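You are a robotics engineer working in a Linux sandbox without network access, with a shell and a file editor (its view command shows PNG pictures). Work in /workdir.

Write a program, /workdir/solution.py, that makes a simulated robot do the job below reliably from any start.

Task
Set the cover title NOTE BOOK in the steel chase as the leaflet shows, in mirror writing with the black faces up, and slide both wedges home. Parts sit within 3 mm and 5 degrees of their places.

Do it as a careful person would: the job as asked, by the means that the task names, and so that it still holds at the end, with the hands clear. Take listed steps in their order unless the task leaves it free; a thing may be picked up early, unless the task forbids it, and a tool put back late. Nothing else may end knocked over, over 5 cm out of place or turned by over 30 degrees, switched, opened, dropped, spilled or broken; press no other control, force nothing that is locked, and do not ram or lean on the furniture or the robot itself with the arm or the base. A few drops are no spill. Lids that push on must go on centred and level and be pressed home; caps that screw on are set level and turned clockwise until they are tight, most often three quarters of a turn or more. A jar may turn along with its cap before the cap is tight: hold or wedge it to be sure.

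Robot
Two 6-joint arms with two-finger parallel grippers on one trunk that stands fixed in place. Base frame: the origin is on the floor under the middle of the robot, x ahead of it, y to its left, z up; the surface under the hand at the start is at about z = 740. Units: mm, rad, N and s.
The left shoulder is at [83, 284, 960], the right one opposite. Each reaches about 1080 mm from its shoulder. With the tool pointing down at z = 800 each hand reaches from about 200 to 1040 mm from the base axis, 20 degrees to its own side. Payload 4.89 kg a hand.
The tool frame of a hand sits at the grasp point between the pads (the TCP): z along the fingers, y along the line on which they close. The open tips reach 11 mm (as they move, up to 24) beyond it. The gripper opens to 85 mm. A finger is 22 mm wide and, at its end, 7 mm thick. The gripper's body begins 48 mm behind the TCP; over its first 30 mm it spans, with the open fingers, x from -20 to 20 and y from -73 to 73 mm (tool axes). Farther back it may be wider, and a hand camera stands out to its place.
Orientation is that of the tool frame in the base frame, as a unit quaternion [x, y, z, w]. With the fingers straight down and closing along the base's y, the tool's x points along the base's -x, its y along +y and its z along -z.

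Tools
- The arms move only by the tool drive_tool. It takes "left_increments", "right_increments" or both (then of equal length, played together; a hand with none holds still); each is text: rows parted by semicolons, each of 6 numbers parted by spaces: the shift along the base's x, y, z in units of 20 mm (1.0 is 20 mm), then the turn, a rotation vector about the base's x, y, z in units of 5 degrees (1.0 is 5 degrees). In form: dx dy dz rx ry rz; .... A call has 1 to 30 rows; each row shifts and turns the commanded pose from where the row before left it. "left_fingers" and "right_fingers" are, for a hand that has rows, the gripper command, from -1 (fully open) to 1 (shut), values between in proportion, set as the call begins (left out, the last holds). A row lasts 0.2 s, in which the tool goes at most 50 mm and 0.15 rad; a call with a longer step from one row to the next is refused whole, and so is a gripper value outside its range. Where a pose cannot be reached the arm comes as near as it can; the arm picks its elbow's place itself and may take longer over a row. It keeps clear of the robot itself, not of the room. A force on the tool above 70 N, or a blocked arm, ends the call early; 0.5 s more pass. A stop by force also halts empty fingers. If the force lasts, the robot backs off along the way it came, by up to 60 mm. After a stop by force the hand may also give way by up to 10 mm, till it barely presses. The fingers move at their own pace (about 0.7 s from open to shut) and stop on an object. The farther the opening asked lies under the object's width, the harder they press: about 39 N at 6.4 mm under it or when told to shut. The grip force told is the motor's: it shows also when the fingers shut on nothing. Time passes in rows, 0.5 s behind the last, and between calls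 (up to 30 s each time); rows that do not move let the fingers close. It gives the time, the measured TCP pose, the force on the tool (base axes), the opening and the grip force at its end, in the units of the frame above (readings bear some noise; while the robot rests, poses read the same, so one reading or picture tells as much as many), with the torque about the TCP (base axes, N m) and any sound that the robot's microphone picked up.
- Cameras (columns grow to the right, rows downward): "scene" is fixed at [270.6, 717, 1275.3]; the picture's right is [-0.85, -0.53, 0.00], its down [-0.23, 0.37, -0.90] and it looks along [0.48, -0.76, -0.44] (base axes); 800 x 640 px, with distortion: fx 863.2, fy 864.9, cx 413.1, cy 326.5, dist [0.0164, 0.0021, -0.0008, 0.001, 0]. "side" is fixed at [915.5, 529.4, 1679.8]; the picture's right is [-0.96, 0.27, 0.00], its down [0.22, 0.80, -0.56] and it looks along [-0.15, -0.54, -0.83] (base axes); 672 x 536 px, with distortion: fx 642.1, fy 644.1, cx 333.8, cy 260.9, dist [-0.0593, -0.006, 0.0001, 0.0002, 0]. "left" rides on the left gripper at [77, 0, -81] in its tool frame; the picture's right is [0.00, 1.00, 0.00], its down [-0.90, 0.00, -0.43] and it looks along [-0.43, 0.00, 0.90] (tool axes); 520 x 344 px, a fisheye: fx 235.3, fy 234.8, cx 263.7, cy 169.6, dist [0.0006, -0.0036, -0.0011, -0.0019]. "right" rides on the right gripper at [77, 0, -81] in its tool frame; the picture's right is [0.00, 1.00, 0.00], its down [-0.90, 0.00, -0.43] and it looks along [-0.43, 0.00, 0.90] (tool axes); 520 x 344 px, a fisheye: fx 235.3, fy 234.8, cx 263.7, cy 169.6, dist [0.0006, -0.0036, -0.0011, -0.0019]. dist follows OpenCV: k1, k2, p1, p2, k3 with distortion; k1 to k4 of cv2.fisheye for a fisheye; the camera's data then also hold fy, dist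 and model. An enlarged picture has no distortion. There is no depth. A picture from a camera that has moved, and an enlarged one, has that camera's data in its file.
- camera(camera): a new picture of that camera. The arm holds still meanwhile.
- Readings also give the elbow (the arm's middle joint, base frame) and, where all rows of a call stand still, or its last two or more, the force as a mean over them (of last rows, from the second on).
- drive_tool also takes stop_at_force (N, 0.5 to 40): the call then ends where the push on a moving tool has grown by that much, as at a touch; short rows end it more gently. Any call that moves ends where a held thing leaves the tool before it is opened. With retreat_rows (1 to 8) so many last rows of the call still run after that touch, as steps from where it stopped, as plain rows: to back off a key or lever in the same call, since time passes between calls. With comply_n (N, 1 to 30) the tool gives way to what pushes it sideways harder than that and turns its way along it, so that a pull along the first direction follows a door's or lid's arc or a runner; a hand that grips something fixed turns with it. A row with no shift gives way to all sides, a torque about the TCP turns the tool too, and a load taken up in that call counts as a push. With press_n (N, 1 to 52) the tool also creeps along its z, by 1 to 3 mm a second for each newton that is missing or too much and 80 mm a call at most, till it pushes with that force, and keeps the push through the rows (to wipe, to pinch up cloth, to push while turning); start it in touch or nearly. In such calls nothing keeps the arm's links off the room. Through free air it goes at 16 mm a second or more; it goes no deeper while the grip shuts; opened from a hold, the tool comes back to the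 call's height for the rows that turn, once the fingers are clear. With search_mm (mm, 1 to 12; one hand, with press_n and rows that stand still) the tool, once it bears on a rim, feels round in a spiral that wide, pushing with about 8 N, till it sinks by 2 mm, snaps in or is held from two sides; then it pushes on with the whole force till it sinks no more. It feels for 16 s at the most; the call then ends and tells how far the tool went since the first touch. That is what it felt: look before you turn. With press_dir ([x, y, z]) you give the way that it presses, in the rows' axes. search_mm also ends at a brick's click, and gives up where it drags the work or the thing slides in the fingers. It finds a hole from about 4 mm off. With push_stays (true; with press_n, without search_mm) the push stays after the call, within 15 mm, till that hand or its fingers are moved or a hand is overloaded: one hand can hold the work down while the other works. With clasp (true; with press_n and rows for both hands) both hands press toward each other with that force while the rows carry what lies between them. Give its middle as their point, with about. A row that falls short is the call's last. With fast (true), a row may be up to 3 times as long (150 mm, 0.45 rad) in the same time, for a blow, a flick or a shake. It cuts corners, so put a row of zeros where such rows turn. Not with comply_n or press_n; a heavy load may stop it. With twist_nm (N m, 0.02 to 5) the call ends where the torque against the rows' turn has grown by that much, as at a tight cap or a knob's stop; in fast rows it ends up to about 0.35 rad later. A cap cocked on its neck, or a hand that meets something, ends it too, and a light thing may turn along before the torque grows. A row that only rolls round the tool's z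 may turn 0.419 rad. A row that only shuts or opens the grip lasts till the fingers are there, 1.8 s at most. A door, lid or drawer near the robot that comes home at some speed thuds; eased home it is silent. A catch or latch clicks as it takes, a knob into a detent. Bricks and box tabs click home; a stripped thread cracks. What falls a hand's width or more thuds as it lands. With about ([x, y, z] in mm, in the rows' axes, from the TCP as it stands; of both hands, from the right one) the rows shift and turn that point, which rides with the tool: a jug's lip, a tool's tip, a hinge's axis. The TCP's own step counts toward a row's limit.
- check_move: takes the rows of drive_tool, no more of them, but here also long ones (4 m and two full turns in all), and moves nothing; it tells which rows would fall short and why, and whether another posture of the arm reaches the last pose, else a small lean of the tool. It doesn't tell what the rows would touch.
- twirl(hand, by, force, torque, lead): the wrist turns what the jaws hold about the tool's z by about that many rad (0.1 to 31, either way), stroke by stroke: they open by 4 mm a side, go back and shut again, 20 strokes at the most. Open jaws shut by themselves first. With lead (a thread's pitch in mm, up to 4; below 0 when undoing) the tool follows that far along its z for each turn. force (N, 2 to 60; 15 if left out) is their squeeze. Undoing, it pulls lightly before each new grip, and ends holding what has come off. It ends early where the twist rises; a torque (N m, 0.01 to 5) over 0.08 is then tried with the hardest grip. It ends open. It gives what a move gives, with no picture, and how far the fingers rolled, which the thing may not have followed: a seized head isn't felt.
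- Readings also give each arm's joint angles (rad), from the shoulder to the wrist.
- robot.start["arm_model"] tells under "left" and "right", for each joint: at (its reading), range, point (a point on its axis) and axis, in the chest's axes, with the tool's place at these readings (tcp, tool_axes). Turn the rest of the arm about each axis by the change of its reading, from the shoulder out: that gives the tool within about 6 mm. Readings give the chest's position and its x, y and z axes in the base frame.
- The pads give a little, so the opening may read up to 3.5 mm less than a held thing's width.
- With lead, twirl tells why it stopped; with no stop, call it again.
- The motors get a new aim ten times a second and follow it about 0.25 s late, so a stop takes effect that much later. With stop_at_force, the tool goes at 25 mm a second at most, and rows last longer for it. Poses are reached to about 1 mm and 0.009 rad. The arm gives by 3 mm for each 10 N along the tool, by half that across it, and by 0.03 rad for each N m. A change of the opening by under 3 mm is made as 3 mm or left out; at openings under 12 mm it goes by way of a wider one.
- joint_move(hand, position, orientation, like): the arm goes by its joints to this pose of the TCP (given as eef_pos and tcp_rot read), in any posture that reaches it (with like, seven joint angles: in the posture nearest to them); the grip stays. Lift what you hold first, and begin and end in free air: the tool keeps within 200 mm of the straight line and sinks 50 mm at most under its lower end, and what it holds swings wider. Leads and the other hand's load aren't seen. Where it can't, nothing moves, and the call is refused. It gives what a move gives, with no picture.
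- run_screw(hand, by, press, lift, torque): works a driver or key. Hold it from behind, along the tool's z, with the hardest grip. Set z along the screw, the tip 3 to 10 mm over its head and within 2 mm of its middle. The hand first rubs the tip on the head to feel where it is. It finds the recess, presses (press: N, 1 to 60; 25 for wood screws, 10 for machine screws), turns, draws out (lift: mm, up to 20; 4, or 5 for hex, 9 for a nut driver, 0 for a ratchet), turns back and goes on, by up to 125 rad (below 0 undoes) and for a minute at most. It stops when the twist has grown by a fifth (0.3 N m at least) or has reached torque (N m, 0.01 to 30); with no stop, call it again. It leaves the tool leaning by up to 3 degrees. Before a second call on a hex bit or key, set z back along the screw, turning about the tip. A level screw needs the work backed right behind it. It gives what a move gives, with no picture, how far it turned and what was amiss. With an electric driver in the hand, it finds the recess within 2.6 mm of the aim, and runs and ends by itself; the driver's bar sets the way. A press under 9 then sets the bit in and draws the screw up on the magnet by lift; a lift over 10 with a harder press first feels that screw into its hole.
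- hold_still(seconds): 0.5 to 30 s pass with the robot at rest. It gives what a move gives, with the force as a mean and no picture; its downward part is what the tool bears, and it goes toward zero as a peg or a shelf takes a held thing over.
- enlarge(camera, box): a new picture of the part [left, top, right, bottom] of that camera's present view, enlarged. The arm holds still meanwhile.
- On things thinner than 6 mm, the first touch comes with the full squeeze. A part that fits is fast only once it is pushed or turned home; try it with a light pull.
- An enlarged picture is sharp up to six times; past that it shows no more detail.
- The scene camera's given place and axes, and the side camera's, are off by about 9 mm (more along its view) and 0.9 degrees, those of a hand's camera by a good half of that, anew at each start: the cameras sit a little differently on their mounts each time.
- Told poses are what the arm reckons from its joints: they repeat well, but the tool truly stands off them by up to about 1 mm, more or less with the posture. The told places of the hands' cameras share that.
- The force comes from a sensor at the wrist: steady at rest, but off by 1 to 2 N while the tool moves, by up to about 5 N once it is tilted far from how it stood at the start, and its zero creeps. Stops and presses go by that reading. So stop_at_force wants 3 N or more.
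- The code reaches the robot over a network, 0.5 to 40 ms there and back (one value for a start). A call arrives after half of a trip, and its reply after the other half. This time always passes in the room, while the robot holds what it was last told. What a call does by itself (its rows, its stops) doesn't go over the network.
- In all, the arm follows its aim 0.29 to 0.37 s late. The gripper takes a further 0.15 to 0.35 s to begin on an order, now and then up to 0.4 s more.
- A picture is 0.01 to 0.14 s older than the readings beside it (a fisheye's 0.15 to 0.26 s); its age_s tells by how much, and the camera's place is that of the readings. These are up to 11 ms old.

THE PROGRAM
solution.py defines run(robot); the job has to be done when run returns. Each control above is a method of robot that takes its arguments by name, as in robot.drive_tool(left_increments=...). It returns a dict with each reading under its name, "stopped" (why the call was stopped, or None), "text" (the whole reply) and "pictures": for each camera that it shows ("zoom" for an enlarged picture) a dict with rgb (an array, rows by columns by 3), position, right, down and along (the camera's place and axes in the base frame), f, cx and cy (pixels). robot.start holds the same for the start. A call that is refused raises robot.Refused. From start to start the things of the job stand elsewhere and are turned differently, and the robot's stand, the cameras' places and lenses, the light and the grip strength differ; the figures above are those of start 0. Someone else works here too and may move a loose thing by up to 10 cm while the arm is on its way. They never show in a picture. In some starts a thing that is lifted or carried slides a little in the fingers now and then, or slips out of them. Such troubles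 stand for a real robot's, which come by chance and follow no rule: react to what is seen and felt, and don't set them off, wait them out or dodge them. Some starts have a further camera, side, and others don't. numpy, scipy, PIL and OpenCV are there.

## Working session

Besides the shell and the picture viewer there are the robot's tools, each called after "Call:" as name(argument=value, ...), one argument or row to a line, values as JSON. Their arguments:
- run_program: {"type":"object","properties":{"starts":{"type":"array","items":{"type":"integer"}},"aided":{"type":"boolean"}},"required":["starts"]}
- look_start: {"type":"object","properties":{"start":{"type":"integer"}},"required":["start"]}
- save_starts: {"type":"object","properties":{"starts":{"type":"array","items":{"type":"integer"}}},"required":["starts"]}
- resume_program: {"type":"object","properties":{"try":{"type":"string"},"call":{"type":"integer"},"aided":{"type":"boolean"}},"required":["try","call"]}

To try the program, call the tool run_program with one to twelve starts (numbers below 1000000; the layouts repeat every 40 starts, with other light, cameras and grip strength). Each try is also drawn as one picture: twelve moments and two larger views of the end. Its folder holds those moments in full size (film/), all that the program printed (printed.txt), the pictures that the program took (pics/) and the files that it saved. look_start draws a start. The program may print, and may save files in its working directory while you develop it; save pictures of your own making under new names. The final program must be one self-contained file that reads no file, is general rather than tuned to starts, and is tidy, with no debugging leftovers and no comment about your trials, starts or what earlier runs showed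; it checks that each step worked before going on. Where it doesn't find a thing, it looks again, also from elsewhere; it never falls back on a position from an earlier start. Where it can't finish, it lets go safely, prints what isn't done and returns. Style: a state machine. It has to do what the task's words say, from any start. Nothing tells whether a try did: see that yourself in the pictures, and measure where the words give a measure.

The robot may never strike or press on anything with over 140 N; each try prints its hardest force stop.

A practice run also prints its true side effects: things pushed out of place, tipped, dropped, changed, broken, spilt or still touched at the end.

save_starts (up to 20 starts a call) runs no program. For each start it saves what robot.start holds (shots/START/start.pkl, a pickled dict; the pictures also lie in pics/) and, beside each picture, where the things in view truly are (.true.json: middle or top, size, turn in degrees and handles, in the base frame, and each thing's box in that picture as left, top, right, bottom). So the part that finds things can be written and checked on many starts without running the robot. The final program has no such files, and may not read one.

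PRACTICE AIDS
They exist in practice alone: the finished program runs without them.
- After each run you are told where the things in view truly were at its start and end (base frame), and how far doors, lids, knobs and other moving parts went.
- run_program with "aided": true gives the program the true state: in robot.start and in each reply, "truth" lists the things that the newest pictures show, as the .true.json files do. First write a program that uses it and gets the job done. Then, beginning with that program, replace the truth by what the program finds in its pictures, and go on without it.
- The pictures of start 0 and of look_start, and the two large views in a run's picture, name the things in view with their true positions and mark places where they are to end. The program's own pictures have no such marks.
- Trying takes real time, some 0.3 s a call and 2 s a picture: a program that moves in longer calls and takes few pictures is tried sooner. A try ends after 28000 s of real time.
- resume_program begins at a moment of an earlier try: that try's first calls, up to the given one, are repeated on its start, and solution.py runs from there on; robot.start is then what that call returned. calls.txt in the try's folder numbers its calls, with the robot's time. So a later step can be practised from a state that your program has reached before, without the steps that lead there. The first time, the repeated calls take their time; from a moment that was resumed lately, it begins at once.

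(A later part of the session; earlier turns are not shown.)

View /tmp/a.png

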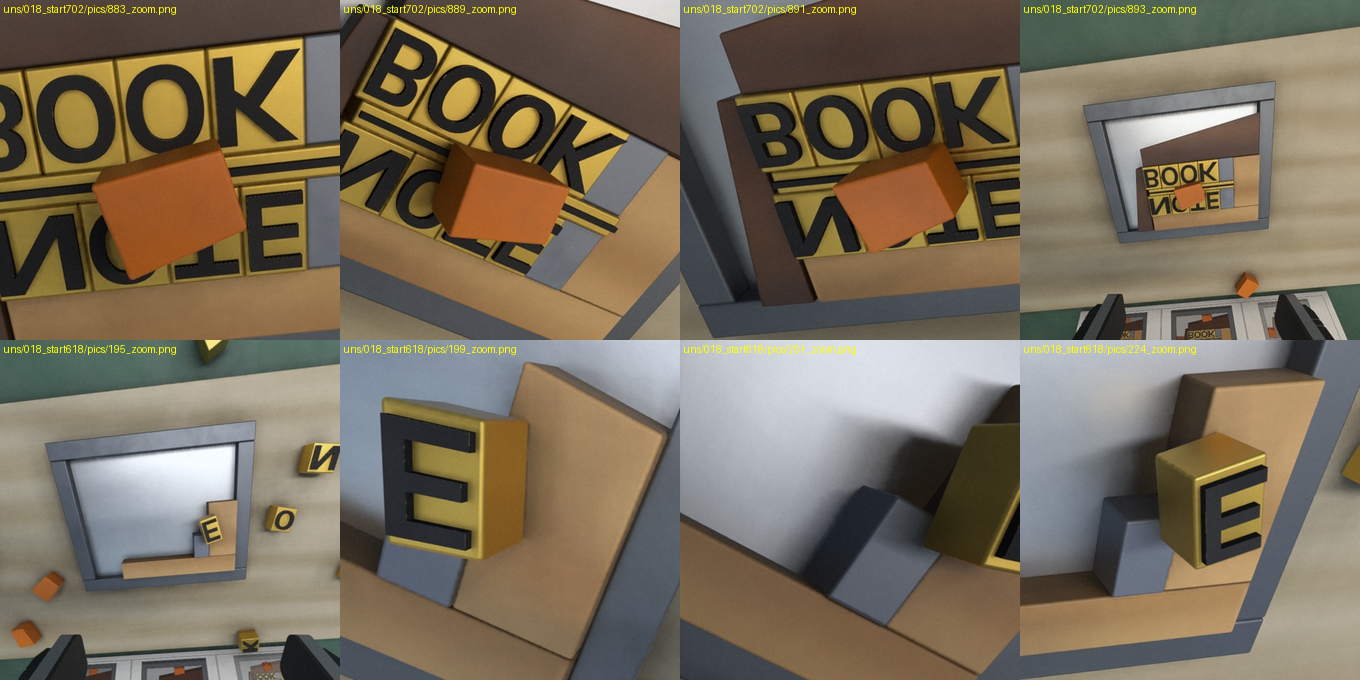

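```bash
cd /workdir; ls; wc -l src/*
```

```text
data
dev
pics
runs
shots
solution.py
src
start0
   124 src/a_geometry.py
   190 src/b_parts.py
   132 src/c_view.py
   219 src/d_site.py
   282 src/e_recognise.py
   252 src/f_arm.py
   200 src/g_grips.py
   284 src/h_shop.py
   353 src/i_job.py
  2036 total
```

```bash
cd /workdir; cat src/i_job.py
```

```text
# ---------------------------------------------------------------- the job

CARRY_HEIGHT = 45.0  # of a carried part's underside over the board
MOST_EFFORT = 70     # rounds that one slot may take


class Job(Workshop):
    """The state machine. Each state does one step, checks it and returns the next state."""

    def __init__(self, robot):
        super().__init__(robot)
        self.troubles = Trouble, robot.Refused, ValueError, cv2.error  # the last two: a picture that made no sense
        self.slot = None      # the slot being filled
        self.part = None      # the part being handled
        self.grip = None      # how it is held, as one of Grips
        self.opening = None   # with which the fingers come to it
        self.lifted = False   # whether it was taken up and has not been set down
        self.face = None      # the face to lay it down on; None if it goes into the chase
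        self.goal = None      # its pose as it lands, and after the slide in the chase
        self.shove = None     # the slot and the direction of the next push
        self.calibrated = False
        self.surveys = 0
        self.effort = self.effort_at_survey = self.most_filled = 0

    def begin(self):
        for side in ("right", "left"):
            self.arm = self.arms[side]
            self.travel(PARKED[side], WIDEST)
        return self.survey

    def survey(self):
        """Finds the chase, the site and the loose parts. Letters are read anew."""
        if self.effort > MOST_EFFORT:
            return self.give_up
        views = self.overview((0, 50, -40)[self.surveys % 3])
        self.surveys += 1
        self.effort = self.effort_at_survey = self.effort + 12
        if not self.calibrated:
            rim = spot_chase(views, self.level + FLOOR + WALL)
            site = rim if rim is None else Site.spot(views, self.level, rim[:3, 3])
            if site is None:
                return self.survey
            self.rim, self.site = facing_like(rim, -90), site
            self.calibrate()
            self.site = Site.spot(views, self.level, self.rim[:3, 3]) or site
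        self.loose = [part for part in self.loose if part.sure() and part.kind.name not in LETTERS]
        for part in self.loose:
            part.failures = 0
        self.take_stock(views)
        return self.check if self.filled() else self.choose

    def calibrate(self):
        """Feels the height of the chase's floor, and fits both hand cameras to the chase's rim."""
        arm = self.use("right")
        touch = pose(self.rim[:3, 3] + (tip_reach(0) - WALL) * UP, DOWN)
        self.travel(shifted(touch, 50 * UP), 0)
        touched = arm.feel(shifted(touch, -15 * UP), 4, slow=22)
        floor = arm.tool[2, 3] - tip_reach(0)
        arm.move(shifted(touch, 50 * UP))
        if not touched or abs(floor - FLOOR - self.level) > 12:
            raise Trouble("the chase's floor was not felt")
        self.rim[2, 3] = floor + WALL
        views = {"left": [], "right": []}
        for side, own in views.items():
            self.use(side).camera.error = np.eye(4)
            while len(own) < 6:
                own.append(self.view_of(self.rim[:3, 3], 135, (230, 330)[len(own) % 2], own, variety=90, slant=18))
        rim = fit_rim(views["right"], self.rim, (14, 5, 2), calibrate=True)
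        by_left = rim if rim is None else fit_rim(views["left"], rim, (14, 5, 2), calibrate=True, known=True)
        if by_left is None or distance(by_left, rim) > 4 or distance(rim, self.rim) > 40:
            raise Trouble("the views of the chase do not agree")
        self.rim, self.level, self.calibrated = rim, floor - FLOOR, True

    def likeliest(self):
        """The loose part to deal with next: one that is in the way in the chase, or the best for the slot."""
        kind = self.slot.kind

        def rank(part):
            doubt = 0 if part.kind is kind else 1 if part.kind is None else 2
            misfit = round(2 * abs(np.log(part.area / (1.4 * kind.size[0] * kind.size[1]))))
            return doubt + part.failures, misfit, not part.moved, np.linalg.norm(part.middle - self.rim[:3, 3])

        strays = [part for part in self.loose if part.failures < 3 and self.in_chase(part.middle)]
        fitting = [part for part in self.loose if part.failures < 5 and part.material == kind.material
                   and (part.kind is kind or not part.sure())]
        return min(strays or fitting, key=rank, default=None)

    def choose(self):
        """Turns to the first empty slot and the part for it; if that leads nowhere, all is looked over again."""
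        if len(self.filled()) > self.most_filled:
            self.most_filled, self.effort, self.effort_at_survey = len(self.filled()), 0, 0
        self.slot = next((slot for slot in self.slots if slot.place is None), None)
        if self.slot is None:
            return self.finish
        self.part, self.effort = self.likeliest(), self.effort + 1
        return self.survey if self.part is None or self.effort > self.effort_at_survey + 24 else self.inspect

    def inspect(self):
        part = self.part
        if self.identify(part):
            return self.plan if self.likeliest() is part else self.choose
        part.failures += 1
        self.misses.append(part.middle)
        if part.kind is None or part.failures > 1:
            self.loose.remove(part)
        return self.search

    def search(self):
        """Looks around the place where the part in question was last known to be."""
        middle, views = np.append(self.part.middle[:2], self.level + 12), []
        self.arm_for(middle)
        while len(views) < 2:
            views.append(self.view_of(middle, 170, 280, views, slant=15))
        self.take_stock(views)
        return self.choose

    def plan(self):
        """Decides which hand takes the part how: straight into the chase, or to a free spot, turning it over."""
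        part, slot, kind = self.part, self.slot, self.part.kind
        if kind is slot.kind and slot.adoptions < 2 and slot.on_its_way(inverse(self.chase) @ part.place):
            slot.adoptions += 1
            self.enter()
            return self.check
        terrain = self.terrain(without=part)
        picks = {side: ways_to_pick(arm, terrain, part, grips_of(kind)) for side, arm in self.arms.items()}
        options = []
        if kind is slot.kind:
            landings = ways_to_land(self.arms["right"], terrain, self.chase, slot, picks["right"][0])
            options += [(merit + 0.3 + part.moved, "right", index, None) for index, merit, _, _ in landings]
        onto, steps = turnovers(kind)
        now, spots = kind.face_down(part.place), self.resting_spots(terrain, part)
        for face, side in itertools.product([now] + onto[now], picks):
            if spots and len(picks[side][0]) and (face == now or steps[face] < steps[now]):
                rest = way_to_rest(self.arms[side], terrain, kind, face, picks[side][0], spots)
                if rest is not None:
                    merit = picks[side][0].merits[rest[0]] + 0.3 * (side == "right") + 2.0 * (face != now)
                    options.append((merit, side, rest[0], face))
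        if not options:
            return self.drag
        _, side, index, self.face = max(options, key=lambda option: option[0])
        self.grip, self.opening = picks[side][0][[index]], picks[side][1][index]
        self.use(side)
        return self.pick

    def drag(self):
        """No grip gets at the part: the fingertips draw it by its top to where it has more room."""
        arm, part = self.arm_for(self.part.middle), self.part
        way = way_to_drag(arm, self.terrain(without=part), part)
        if way is None:
            part.failures += 1
            return self.choose
        tool, shift = way
        self.travel(shifted(tool, 30 * UP), 0)
        if arm.feel(shifted(tool, -6 * UP), 4, slow=11) and distance(arm.tool, tool) < 5:
            arm.drive(arm.through([shifted(arm.tool, shift)], 3), press_n=6, press_dir=[0, 0, -1])
            part.lies(part.kind, shifted(part.place, shift))
        arm.move(shifted(arm.tool, 30 * UP))
        return self.choose

    def pick(self):
        """Takes the part, and checks by the opening that it is the right thing, held the right way."""
        arm, part, width = self.arm, self.part, self.grip.widths[0]
        tool = part.place @ self.grip.tools[0]
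        out = way_out(tool)
        tips = apply(tool, hand_points(width, self.opening))[:, 2].min()
        rise = max(part.outline[:, 2].max(), self.level + 23) + 14 - tips
        above = arm.drawn_in(shifted(tool, out * rise / out[2]))
        self.travel(above, self.opening)
        arm.feel(tool, 6, slow=3)
        if distance(arm.tool, tool) > 4:
            arm.move(above)
            raise Trouble("the fingers met something on the way to the part")
        arm.fingers(0)
        if not -4.5 < arm.opening - width < 2.5:
            arm.fingers(max(self.opening, arm.opening + 6))
            arm.move(above)
            raise Trouble("the fingers did not close on the part")
        slip = apply(inverse(tool), arm.tool[:3, 3]) * [1, 0, 1]
        self.hold(self.grip.tools[0] @ pose(slip))
        self.loose.remove(part)
        arm.width, part.moved, self.lifted = arm.opening, True, True
        rise = self.level + CARRY_HEIGHT - part.kind.lowest(part.place)
        clear = arm.drawn_in(shifted(tool, 18 * out + UP * (rise - 18 * out[2])))
        arm.move(shifted(arm.tool, 18 * out), clear, step=15)
        return self.carry

    def hold(self, tool_on_part):
        self.grip.tools[0] = tool_on_part
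        self.arm.load = apply(inverse(tool_on_part), self.part.kind.solid)

    def aim(self):
        """Finds the goal for the part as it is held, and gives the tool's pose over it."""
        arm, kind, terrain = self.arm, self.part.kind, self.terrain()
        if self.face is None:
            landings = ways_to_land(arm, terrain, self.chase, self.slot, self.grip)
            landing = max(landings, key=lambda way: way[1], default=None)
            if landing is None:
                self.face = kind.face_down(self.part.place)
            else:
                self.goal = landing[2:]
        if self.face is not None:
            spots = self.resting_spots(terrain, self.part)
            rests = (way_to_rest(arm, terrain, kind, face, self.grip, spots)
                     for face in (self.face, kind.face_down(self.part.place)))
            rest = next(filter(None, rests), None)
            self.goal = (self.part.place if rest is None else rest[1]), None
        rise = self.level + CARRY_HEIGHT - kind.lowest(self.goal[0])
        return shifted(self.goal[0] @ self.grip.tools[0], rise * UP)

    def carry(self):
        """Brings the part over its goal. At the chase, looks how it sits in the fingers and where the chase is."""
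        arm, above = self.arm, self.aim()
        for attempt in range(3):
            self.travel(above)
            if self.face is not None:
                return self.lower
            view = arm.look(apply(arm.tool, [30, 0, 15]), 100)
            place = slid_in_hand(self.part.kind, view, arm.tool @ inverse(self.grip.tools[0]), arm.tool[:3, :3])
            if place is not None:
                self.hold(inverse(place) @ arm.tool)
            if not attempt and not rim_stays(view, self.rim):
                self.find_chase()
            above = self.aim()
            if distance(above, arm.tool) < 15 and angle_between(above, arm.tool) < 15:
                arm.move(above)
                return self.lower
        raise Trouble("the part does not come to rest over its goal")

    def lower(self):
        """Sets the part down by touch and lets go; in the chase it is first slid up to its left neighbour."""
        arm, part, slot = self.arm, self.part, self.slot
        above, tool = arm.tool, self.goal[0] @ self.grip.tools[0]
        touched = arm.feel(shifted(tool, -9 * UP), 4, slow=13)
        if self.face is None and (not touched or arm.tool[2, 3] - tool[2, 3] > 7):
            arm.move(above)
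            raise Trouble("the part did not land where it should")
        if not touched:
            arm.feel(shifted(tool, -25 * UP), 4, slow=16)
        if self.face is None and slot.slack is not None:
            left, down = self.chase[:3, :3] @ TO_LEFT, arm.tool[2, 3]
            arm.move(shifted(arm.tool, 1.8 * UP))
            arm.feel(shifted(arm.tool, left * (distance(*self.goal) + 3)), 5, slow=20)
            arm.move(shifted(arm.tool, -left * slot.slack + UP * (down + 0.3 - arm.tool[2, 3])))
        place = laid_flat(part.kind, arm.tool @ inverse(self.grip.tools[0]), 90)
        place[2, 3] = self.goal[0][2, 3]
        arm.fingers(self.grip.widths[0] + (RELEASE if self.face is None else 10))
        part.lies(part.kind, place)
        self.loose.append(part)
        self.lifted = False
        tips = apply(arm.tool, hand_points(arm.opening, arm.opening))[:, 2].min()
        rise = max(part.outline[:, 2].max(), self.level + 30) + 12 - tips
        arm.move(arm.drawn_in(shifted(arm.tool, rise * UP)), step=12)
        if self.face is not None:
            return self.choose
        self.enter()
        self.shove = slot, slot.way
        return self.push

    def enter(self):
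        """The loose part counts as the slot's from now on."""
        self.loose.remove(self.part)
        self.slot.take(inverse(self.chase) @ self.part.place)

    def push(self):
        """Pushes a part in the chase until it meets resistance."""
        arm, (slot, way) = self.use("right"), self.shove
        slot.pushes, slot.stirred = slot.pushes + 1, True
        plan = way_to_push(arm, self.terrain(without=slot), self.chase, slot, way)
        if plan is None:
            return self.check
        start, end, all_the_way = plan
        direction = self.chase[:3, :3] @ way
        rise = UP * (self.chase[2, 3] + 36 + tip_reach(0) - start[2, 3])
        self.travel(shifted(start, rise), 0)
        arm.feel(start, 5, slow=3)
        if distance(arm.tool, start) < 2.5:
            if slot.is_wedge and all_the_way:
                end = shifted(end, direction * (BITE + 0.7 * (slot.full_pushes - len(slot.stops))))
                stopped = arm.press(end, WEDGE_FORCE + 2 * min(len(slot.stops), 3))
            else:
                stopped = arm.feel(shifted(end, direction * 3 * all_the_way), 6, slow=13)
            slot.full_pushes += stopped or all_the_way
            slot.stops += [tuple(way)] * stopped
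        back = shifted(arm.tool, -direction * min(2, distance(arm.tool, start)))
        arm.move(back, shifted(back, rise), step=12)
        return self.check

    def check(self):
        """Measures the forme. Gaps are closed, and what is not found in its slot counts as loose again."""
        self.use("right")
        views, doubtful = [], self.filled()
        while doubtful and len(views) < 2:
            views.append(self.view_forme(views))
            doubtful = [slot for slot in doubtful if not self.locate(slot, views[-1])]
        for slot in doubtful:
            self.loose.append(Part(slot.kind.material))
            self.loose[-1].lies(slot.kind, self.chase @ slot.place)
            slot.place = None
        for slot in [] if doubtful else self.filled()[::-1]:
            for way in slot.ways_to_go():
                if way_to_push(self.arm, self.terrain(without=slot), self.chase, slot, way):
                    self.shove = slot, way
                    return self.push
        return self.choose

    def recover(self):
        """After a trouble: a part that is still held goes to a free spot; else the hand rises and looks around."""
        arm, part = self.arm, self.part
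        self.effort += 2
        if self.effort > MOST_EFFORT + 24:
            return self.give_up
        rise = max(self.level + 90 - arm.tool[2, 3], 0)
        arm.drive(arm.through([arm.drawn_in(shifted(arm.tool, rise * UP))], 12))
        if part is None:
            return self.survey
        if arm.load is not None:
            self.face = part.kind.face_down(part.place)
            return self.carry
        if self.lifted:
            part.middle, self.lifted = arm.tool[:3, 3], False
            return self.search
        part.failures += 1
        return self.search if part in self.loose else self.check

    def give_up(self):
        """Sets down what is still held."""
        arm = self.arm
        if arm.load is not None:
            arm.feel(shifted(arm.tool, UP * (self.level - 20 - apply(arm.tool, arm.load)[:, 2].min())), 4)
            arm.fingers(arm.opening + 10)
            arm.drive(arm.through([arm.drawn_in(shifted(arm.tool, 70 * UP))], 12))
        return self.finish

    def finish(self):
        """Tells what is not done, and takes the hand away."""
        undone = [slot.kind.name for slot in self.slots if not slot.sits_well()]
        print("Not done: " + ", ".join(undone) if undone else "The forme is set and locked.")
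        self.travel(PARKED[self.arm.side], WIDEST)
        return None

    def step(self, state):
        """Runs a state, and gives the one that follows it."""
        try:
            return state()
        except self.troubles:
            return {self.finish: None, self.give_up: self.finish}.get(state, self.recover)


def run(robot):
    job = Job(robot)
    state = job.begin
    while state is not None:
        state = job.step(state)
```

```bash
cd /workdir; cat src/h_shop.py
```

```text
# ---------------------------------------------------------------- what is known about the table

RIM_TO_CHASE = pose((-CHASE_INSIDE[0] / 2, CHASE_INSIDE[1] / 2, -WALL))


def facing_like(rim, yaw):
    """The chase is the same both ways round: the way that is nearer to this yaw."""
    return rim if abs(wrap(yaw_of(rim) - yaw)) <= 90 else rim @ flat(0, 0, 0, 180)


class Part:
    """A loose part: at first a patch of some material, and once inspected a kind with a pose."""

    def __init__(self, material, outline=None, middle=None, area=None):
        self.material, self.outline, self.middle, self.area = material, outline, middle, area
        self.kind = self.place = None
        self.moved = False
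        self.failures = 0

    def lies(self, kind, place):
        self.kind, self.place, self.area = kind, place, kind.areas[kind.face_down(place)]
        self.middle, self.outline = place[:3, 3], apply(place, kind.solid)

    def sure(self):
        """Whether its kind is beyond doubt; a letter has to show its face for that."""
        return self.kind is not None and (self.kind.name not in LETTERS or self.kind.upright(self.place))

    def radius(self):
        return np.linalg.norm(self.outline - self.middle, axis=1).max()

    def solid(self):
        return self.outline if self.kind else np.concatenate([self.outline - 18 * UP, self.outline + 6 * UP])

    def roofs(self):
        return self.kind.roofs(self.place) if self.kind else [self.outline + 12 * UP]


class Workshop:
    """The chase, the forme and the loose parts as far as they are known, and the ways to learn more."""

    def __init__(self, robot):
        self.arms = {side: Arm(robot, side) for side in SHOULDERS}
        self.arm = None   # the one at work; the other is parked
        self.level = TABLE + BOARD
        self.site = self.rim = None
        self.slots, self.loose = make_slots(), []
        self.misses = []  # places at which no part could be made out

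    @property
    def chase(self):
        return self.rim @ RIM_TO_CHASE

    def filled(self):
        return [slot for slot in self.slots if slot.place is not None]

    def chase_outline(self, size=CHASE_OUTSIDE):
        return apply(self.rim, at_height(np.array(rectangle(*size)), 0))

    def in_chase(self, point):
        return depth_inside(self.chase_outline(), point) > 0

    def solids(self, without=None, material=None):
        """The corners of all parts, or all of one material, whose poses are known."""
        known = [(slot.kind, self.chase @ slot.place) for slot in self.filled()]
        known += [(part.kind, part.place) for part in self.loose if part.kind and part is not without]
        return [apply(place, kind.solid) for kind, place in known if material in (None, kind.material)]

    def terrain(self, without=None):
        outer, inner = self.chase_outline(), self.chase_outline(CHASE_INSIDE)
        roofs = self.site.roofs() + [inner - WALL * UP]
        roofs += [np.array([outer[i - 1], outer[i], inner[i], inner[i - 1]]) for i in range(4)]
        roofs += [roof for part in self.loose if part is not without for roof in part.roofs()]
        roofs += [roof for slot in self.filled() if slot is not without
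                  for roof in slot.kind.roofs(self.chase @ slot.place)]
        return Terrain(self.level - BOARD, roofs)

    def resting_spots(self, terrain, part):
        """Free spots on the board or the table before it, in easy reach of the right hand; the best first."""
        points = box_corners(np.arange(420, self.site.foot - 70, 15), np.arange(-480, 121, 15), [0])
        points = points[[depth_inside(self.site.table, point) > 30 for point in points]]
        points[:, 2] = terrain.height(points)
        room = np.maximum(terrain.room(points, self.level), terrain.room(points, self.level - BOARD))
        room -= np.linalg.norm(part.kind.size) / 2
        far = self.arms["right"].bearing(points)[1]
        cost = 0.15 * np.linalg.norm(points - part.middle, axis=1) - 2 * np.minimum(room, 70) \
            + 0.1 * np.linalg.norm(points - self.rim[:3, 3], axis=1) + 0.5 * np.abs(far - np.clip(far, 520, 720))
        usable = (room > 18) & (far > 430) & (far < 820)
        spots = []
        for point in points[usable][np.argsort(cost[usable])]:
            if len(spots) < 10 and all(np.linalg.norm(point - spot) > 60 for spot in spots):
                spots.append(point)
        return spots

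    # -- getting about

    def use(self, side):
        if self.arm not in (None, self.arms[side]):
            self.travel(PARKED[self.arm.side], WIDEST)
        self.arm = self.arms[side]
        return self.arm

    def arm_for(self, point):
        right, left = (self.arms[side].bearing(point)[1] for side in ("right", "left"))
        return self.use("right" if right < max(850, left) and point[1] < 150 else "left")

    def travel(self, goal, opening=None, terrain=None):
        """Takes the working hand to a pose, clear of all that is known; it carries nothing over the forme."""
        arm, stations = self.arm, [goal]
        if self.site is not None:
            detours = [*self.chase_outline(CHASE_OUTSIDE + 20), (self.site.foot - 170, goal[1, 3])]
            forme = apply(self.chase, at_height(np.array(rectangle(190, 110)) + [65, -25], 0))
            stations = arm.route(terrain or self.terrain(), goal, arm.opening if opening is None else opening,
                                 self.level, detours, None if arm.load is None else forme)
            if stations is None:
                raise Trouble("no free way")
        arm.move(*stations, opening=opening, step=40 if arm.load is None else 28)

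    def view_of(self, target, radius, away, earlier=(), variety=45.0, slant=24.0):
        """A picture of a point from a handy place that differs from those of the earlier views by up to variety."""
        arm, terrain = self.arm, self.terrain()
        tools = np.concatenate([arm.viewpoints(terrain, target, away * farther) for farther in (1, 1.3)])
        if not len(tools):
            raise Trouble("no place to look from")
        cameras = tools @ arm.mount
        eyes = cameras[:, :3, 3]
        sights, lengths = unit(eyes - target), np.linalg.norm(eyes - target, axis=1)
        apart = np.full(len(tools), variety)
        for view in earlier:
            turned = degrees_apart(cameras[:, :3, 0], view.told[:3, 0])
            apart = np.minimum(apart, degrees_apart(sights, unit(view.eye - target)) + 0.3 * turned * (variety > 60))
        fingertips = apply(tools, box_corners([11], [-WIDEST / 2, WIDEST / 2], [tip_reach(WIDEST)]))
        beside = degrees_apart(unit(eyes[:, None] - fingertips), sights[:, None]).min(axis=1)
        hidden = np.maximum(np.degrees(np.arctan(0.75 * radius / lengths)) - beside, 0)
        cost = 0.8 * np.abs(degrees_apart(sights, UP) - slant) + 0.25 * lean_of(tools) + 0.3 * (lengths - away)
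        cost += 0.04 * sum(degrees_apart(tools[:, :3, 0], heading) for heading in (arm.tool[:3, 0], DOWN[:, 0]))
        self.travel(tools[(cost + 3 * hidden - apart).argmin()], None if arm.load is not None else WIDEST, terrain)
        return arm.look(target, radius)

    # -- finding things

    def overview(self, shift):
        """Pictures of the whole work place from high up."""
        views = []
        for side, rows in (("left", (250,)), ("right", (0, -235, -470))):
            arm, own = self.use(side), []
            for row, y in enumerate(rows):
                for x, lean in ((617, 0), (800, 15))[::-1 if row % 2 else 1]:
                    self.travel(pose((x - abs(shift), y + shift, 1040), turn("y", -lean) @ DOWN), WIDEST)
                    eye = (arm.tool @ arm.mount)[:3, 3]
                    own.append(arm.look(eye - 370 * turn("y", -lean - 11) @ UP, 215))
            if arm.camera.board_colour is None and not arm.camera.balance(own):
                raise Trouble("the board is not to be seen")
            views += own
        return views

    def unexplained(self, view, material, z, without=None):
        """The blobs of a material in a view that known things do not account for."""
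        ignored = view.paint(self.solids(without, material if material in ("brass", "orange") else None), 2.0)
        if material != "lead":
            return blobs(view, material, z, ignored)
        outer, inner = self.chase_outline(), self.chase_outline(CHASE_INSIDE - 9)
        floor = view.paint([inner]) & view.paint([inner - WALL * UP]) & ~view.paint(self.solids(without), 4.5)
        steel = np.concatenate([outer, outer - (WALL + FLOOR) * UP])
        paper = np.concatenate([self.site.leaflet, self.site.leaflet - [4, 0, BOARD]])
        return blobs(view, material, z, ignored | view.paint([steel, paper], 2.5), floor)

    def is_gone(self, part, views):
        """Whether views that ought to show the part do not."""
        others = self.solids(without=part, material=part.material if part.kind else None)
        areas = [view.share(part.material)[view.paint([part.solid()]) & ~view.paint(others, 1.0)].sum()
                 / view.scale(part.middle) ** 2
                 for view in views if view.shows(part.outline).all() and view.steepness(part.middle) > 0.72]
        return bool(areas) and max(areas) < max(0.2 * part.area, 60)

    def take_stock(self, views):
        """Brings the list of loose parts in line with these views."""
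        self.loose = [part for part in self.loose if not self.is_gone(part, views)]
        for material in PART_MATERIALS:
            seen = [(whole + view.steepness(middle), view, outline, middle, area) for view in views
                    for outline, middle, area, whole in self.unexplained(view, material, self.level + 12)
                    if view.steepness(middle) > 0.62 and area < (1800 if material == "lead" else 9000)
                    and self.site.may_hold_part(middle, view.eye)]
            for _, view, outline, middle, area in sorted(seen, key=lambda sighting: -sighting[0]):
                pixel = view.project(middle)
                if all(depth_inside(view.project(other.solid()), pixel) < 0 for other in self.loose):
                    self.loose.append(Part(material, view.on_plane(outline, middle[2]), middle, area))
                    self.loose[-1].failures = sum(np.linalg.norm((miss - middle)[:2]) < 20 for miss in self.misses)

    def identify(self, part):
        """Looks at a part from several sides for its kind and pose. Tells whether that worked."""
        self.arm_for(part.middle)
        middle, radius = part.middle, part.radius() + 22
        views, sightings = [], []
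        while len(views) < 5:
            slant = (24 if len(views) < 2 else 36) - 10 * (part.failures % 2)
            view = self.view_of(middle, radius, 140 + 0.8 * radius, views, slant=slant)
            views.append(view)
            found = self.unexplained(view, part.material, middle[2], without=part)
            depths = [depth_inside(blob[0], view.project(middle)) / view.scale(middle) for blob in found]
            if max(depths, default=-np.inf) < -15:
                if not sightings:
                    return False
                continue
            outline, _, _, whole = found[np.argmax(depths)]
            sightings.append((view, outline))
            middle, radius = crossing(sightings, middle[2]), radius if whole else min(1.3 * radius, 130)
            if len(sightings) < 2:
                continue
            kind, place, rating = self.make_out(part, sightings, middle)
            if rating < (SURE_RATING if len(views) < 4 else FAIR_RATING):
                continue
            face_shown = max(unit(view.eye - place[:3, 3]) @ place[:3, 2] for view in views) > 0.3
            if kind.glyph is None or face_shown or len(views) >= 4:
                part.lies(kind, place)
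                self.take_stock(views[-2:])
                if part not in self.loose:
                    self.loose.append(part)
                return True
        return False

    def make_out(self, part, sightings, middle):
        """The kind, pose and rating that explain these sightings of a part best."""
        views = [view for view, _ in sightings]
        cover = [solid for solid in self.solids(without=part) if depth_inside(solid, middle) < 0]
        levels = [-BOARD, 0] + [FLOOR, FLOOR + WALL, FLOOR + 18, FLOOR + 24] * self.in_chase(middle)
        levels = self.level + np.array(levels)
        before = [(part.kind, part.place[None])] if part.kind else []
        expected = (part.kind, part.place) if part.moved else None
        guesses = before + guesses_by_outline(part.material, sightings, middle)
        results = [recognise(guesses, views, levels, cover, expected)]
        if results[0][2] < SURE_RATING:
            outline = np.concatenate([view.on_plane(outline, middle[2]) for view, outline in sightings])
            guesses = guesses_by_trial(part.material, views[-3:], outline, levels, cover)
            results.append(recognise(guesses, views, levels, cover, expected))
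        kind, place, rating = max(results, key=lambda result: result[2])
        as_left = expected is not None and kind is part.kind and distance(place, part.place) < 6 \
            and angle_between(kind.nearest_twin(place, part.place), part.place) < 10
        return kind, place, rating + 0.12 * as_left

    def find_chase(self):
        """Finds the chase again after it was not seen where it stood."""
        views = []
        for _ in range(3):
            views.append(self.view_of(self.rim[:3, 3], 240, 330, views, slant=15))
            for guess in (spot_chase(views, self.rim[2, 3]), self.rim):
                rim = guess if guess is None else fit_rim(views, guess, (12, 4, 2))
                if rim is not None:
                    self.rim = facing_like(rim, yaw_of(self.rim))
                    return
        raise Trouble("the chase is not to be found")

    def view_forme(self, earlier):
        """A picture of the forme, by which the chase's pose is brought up to date."""
        views = list(earlier)
        for attempt in range(3):
            if attempt:
                self.find_chase()
            views.append(self.view_of(apply(self.chase, [80, -60, 15]), 125, 240, views, slant=15))
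            rim = fit_rim(views[-1:], self.rim, (5, 2))
            if rim is not None:
                self.rim = rim
                return views[-1]
        raise Trouble("the chase cannot be measured")

    def locate(self, slot, view):
        """Measures where a slot's part lies in the chase, anywhere on its way home. Tells whether it is there."""
        kind, chase = slot.kind, self.chase
        cover = [np.maximum(solid, [-np.inf, -np.inf, chase[2, 3] + kind.height]) for solid in self.solids()
                 if solid[:, 2].max() > chase[2, 3] + kind.height + RELIEF * (kind.glyph is not None) + 0.5]
        evidence = Evidence(kind, [view], (chase @ slot.place)[:3, 3], top_only=True, cover=cover)
        swing, axes = 120 / kind.size.max(), chase[:3, :3]
        results = [evidence.climb(chase @ slot.place, (2, 2, 0, 0, 0, swing), axes)]
        if slot.stirred or results[0][1] < 0.86:
            way = (slot.home - slot.place)[:3, 3] / 2
            spread = (*(np.abs(way[:2]) + 5), 0, 0, 0, 6 + swing)
            results.append(evidence.climb(chase @ slot.home, (2.5, 2.5, 0, 0, 0, swing), axes))
            results.append(evidence.climb(chase @ shifted(slot.place, way), spread, axes, first=1500))
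        place, rating = max(results, key=lambda result: result[1])
        if rating < 0.78 - 0.15 * slot.adoptions:
            return False
        square = pose(place[:3, 3], (chase @ slot.home)[:3, :3])
        square, square_rating = evidence.climb(square, (1, 1, 0, 0, 0, 0), axes)
        slot.place, slot.stirred = inverse(chase) @ (square if square_rating > rating - 0.02 else place), False
        return True
```

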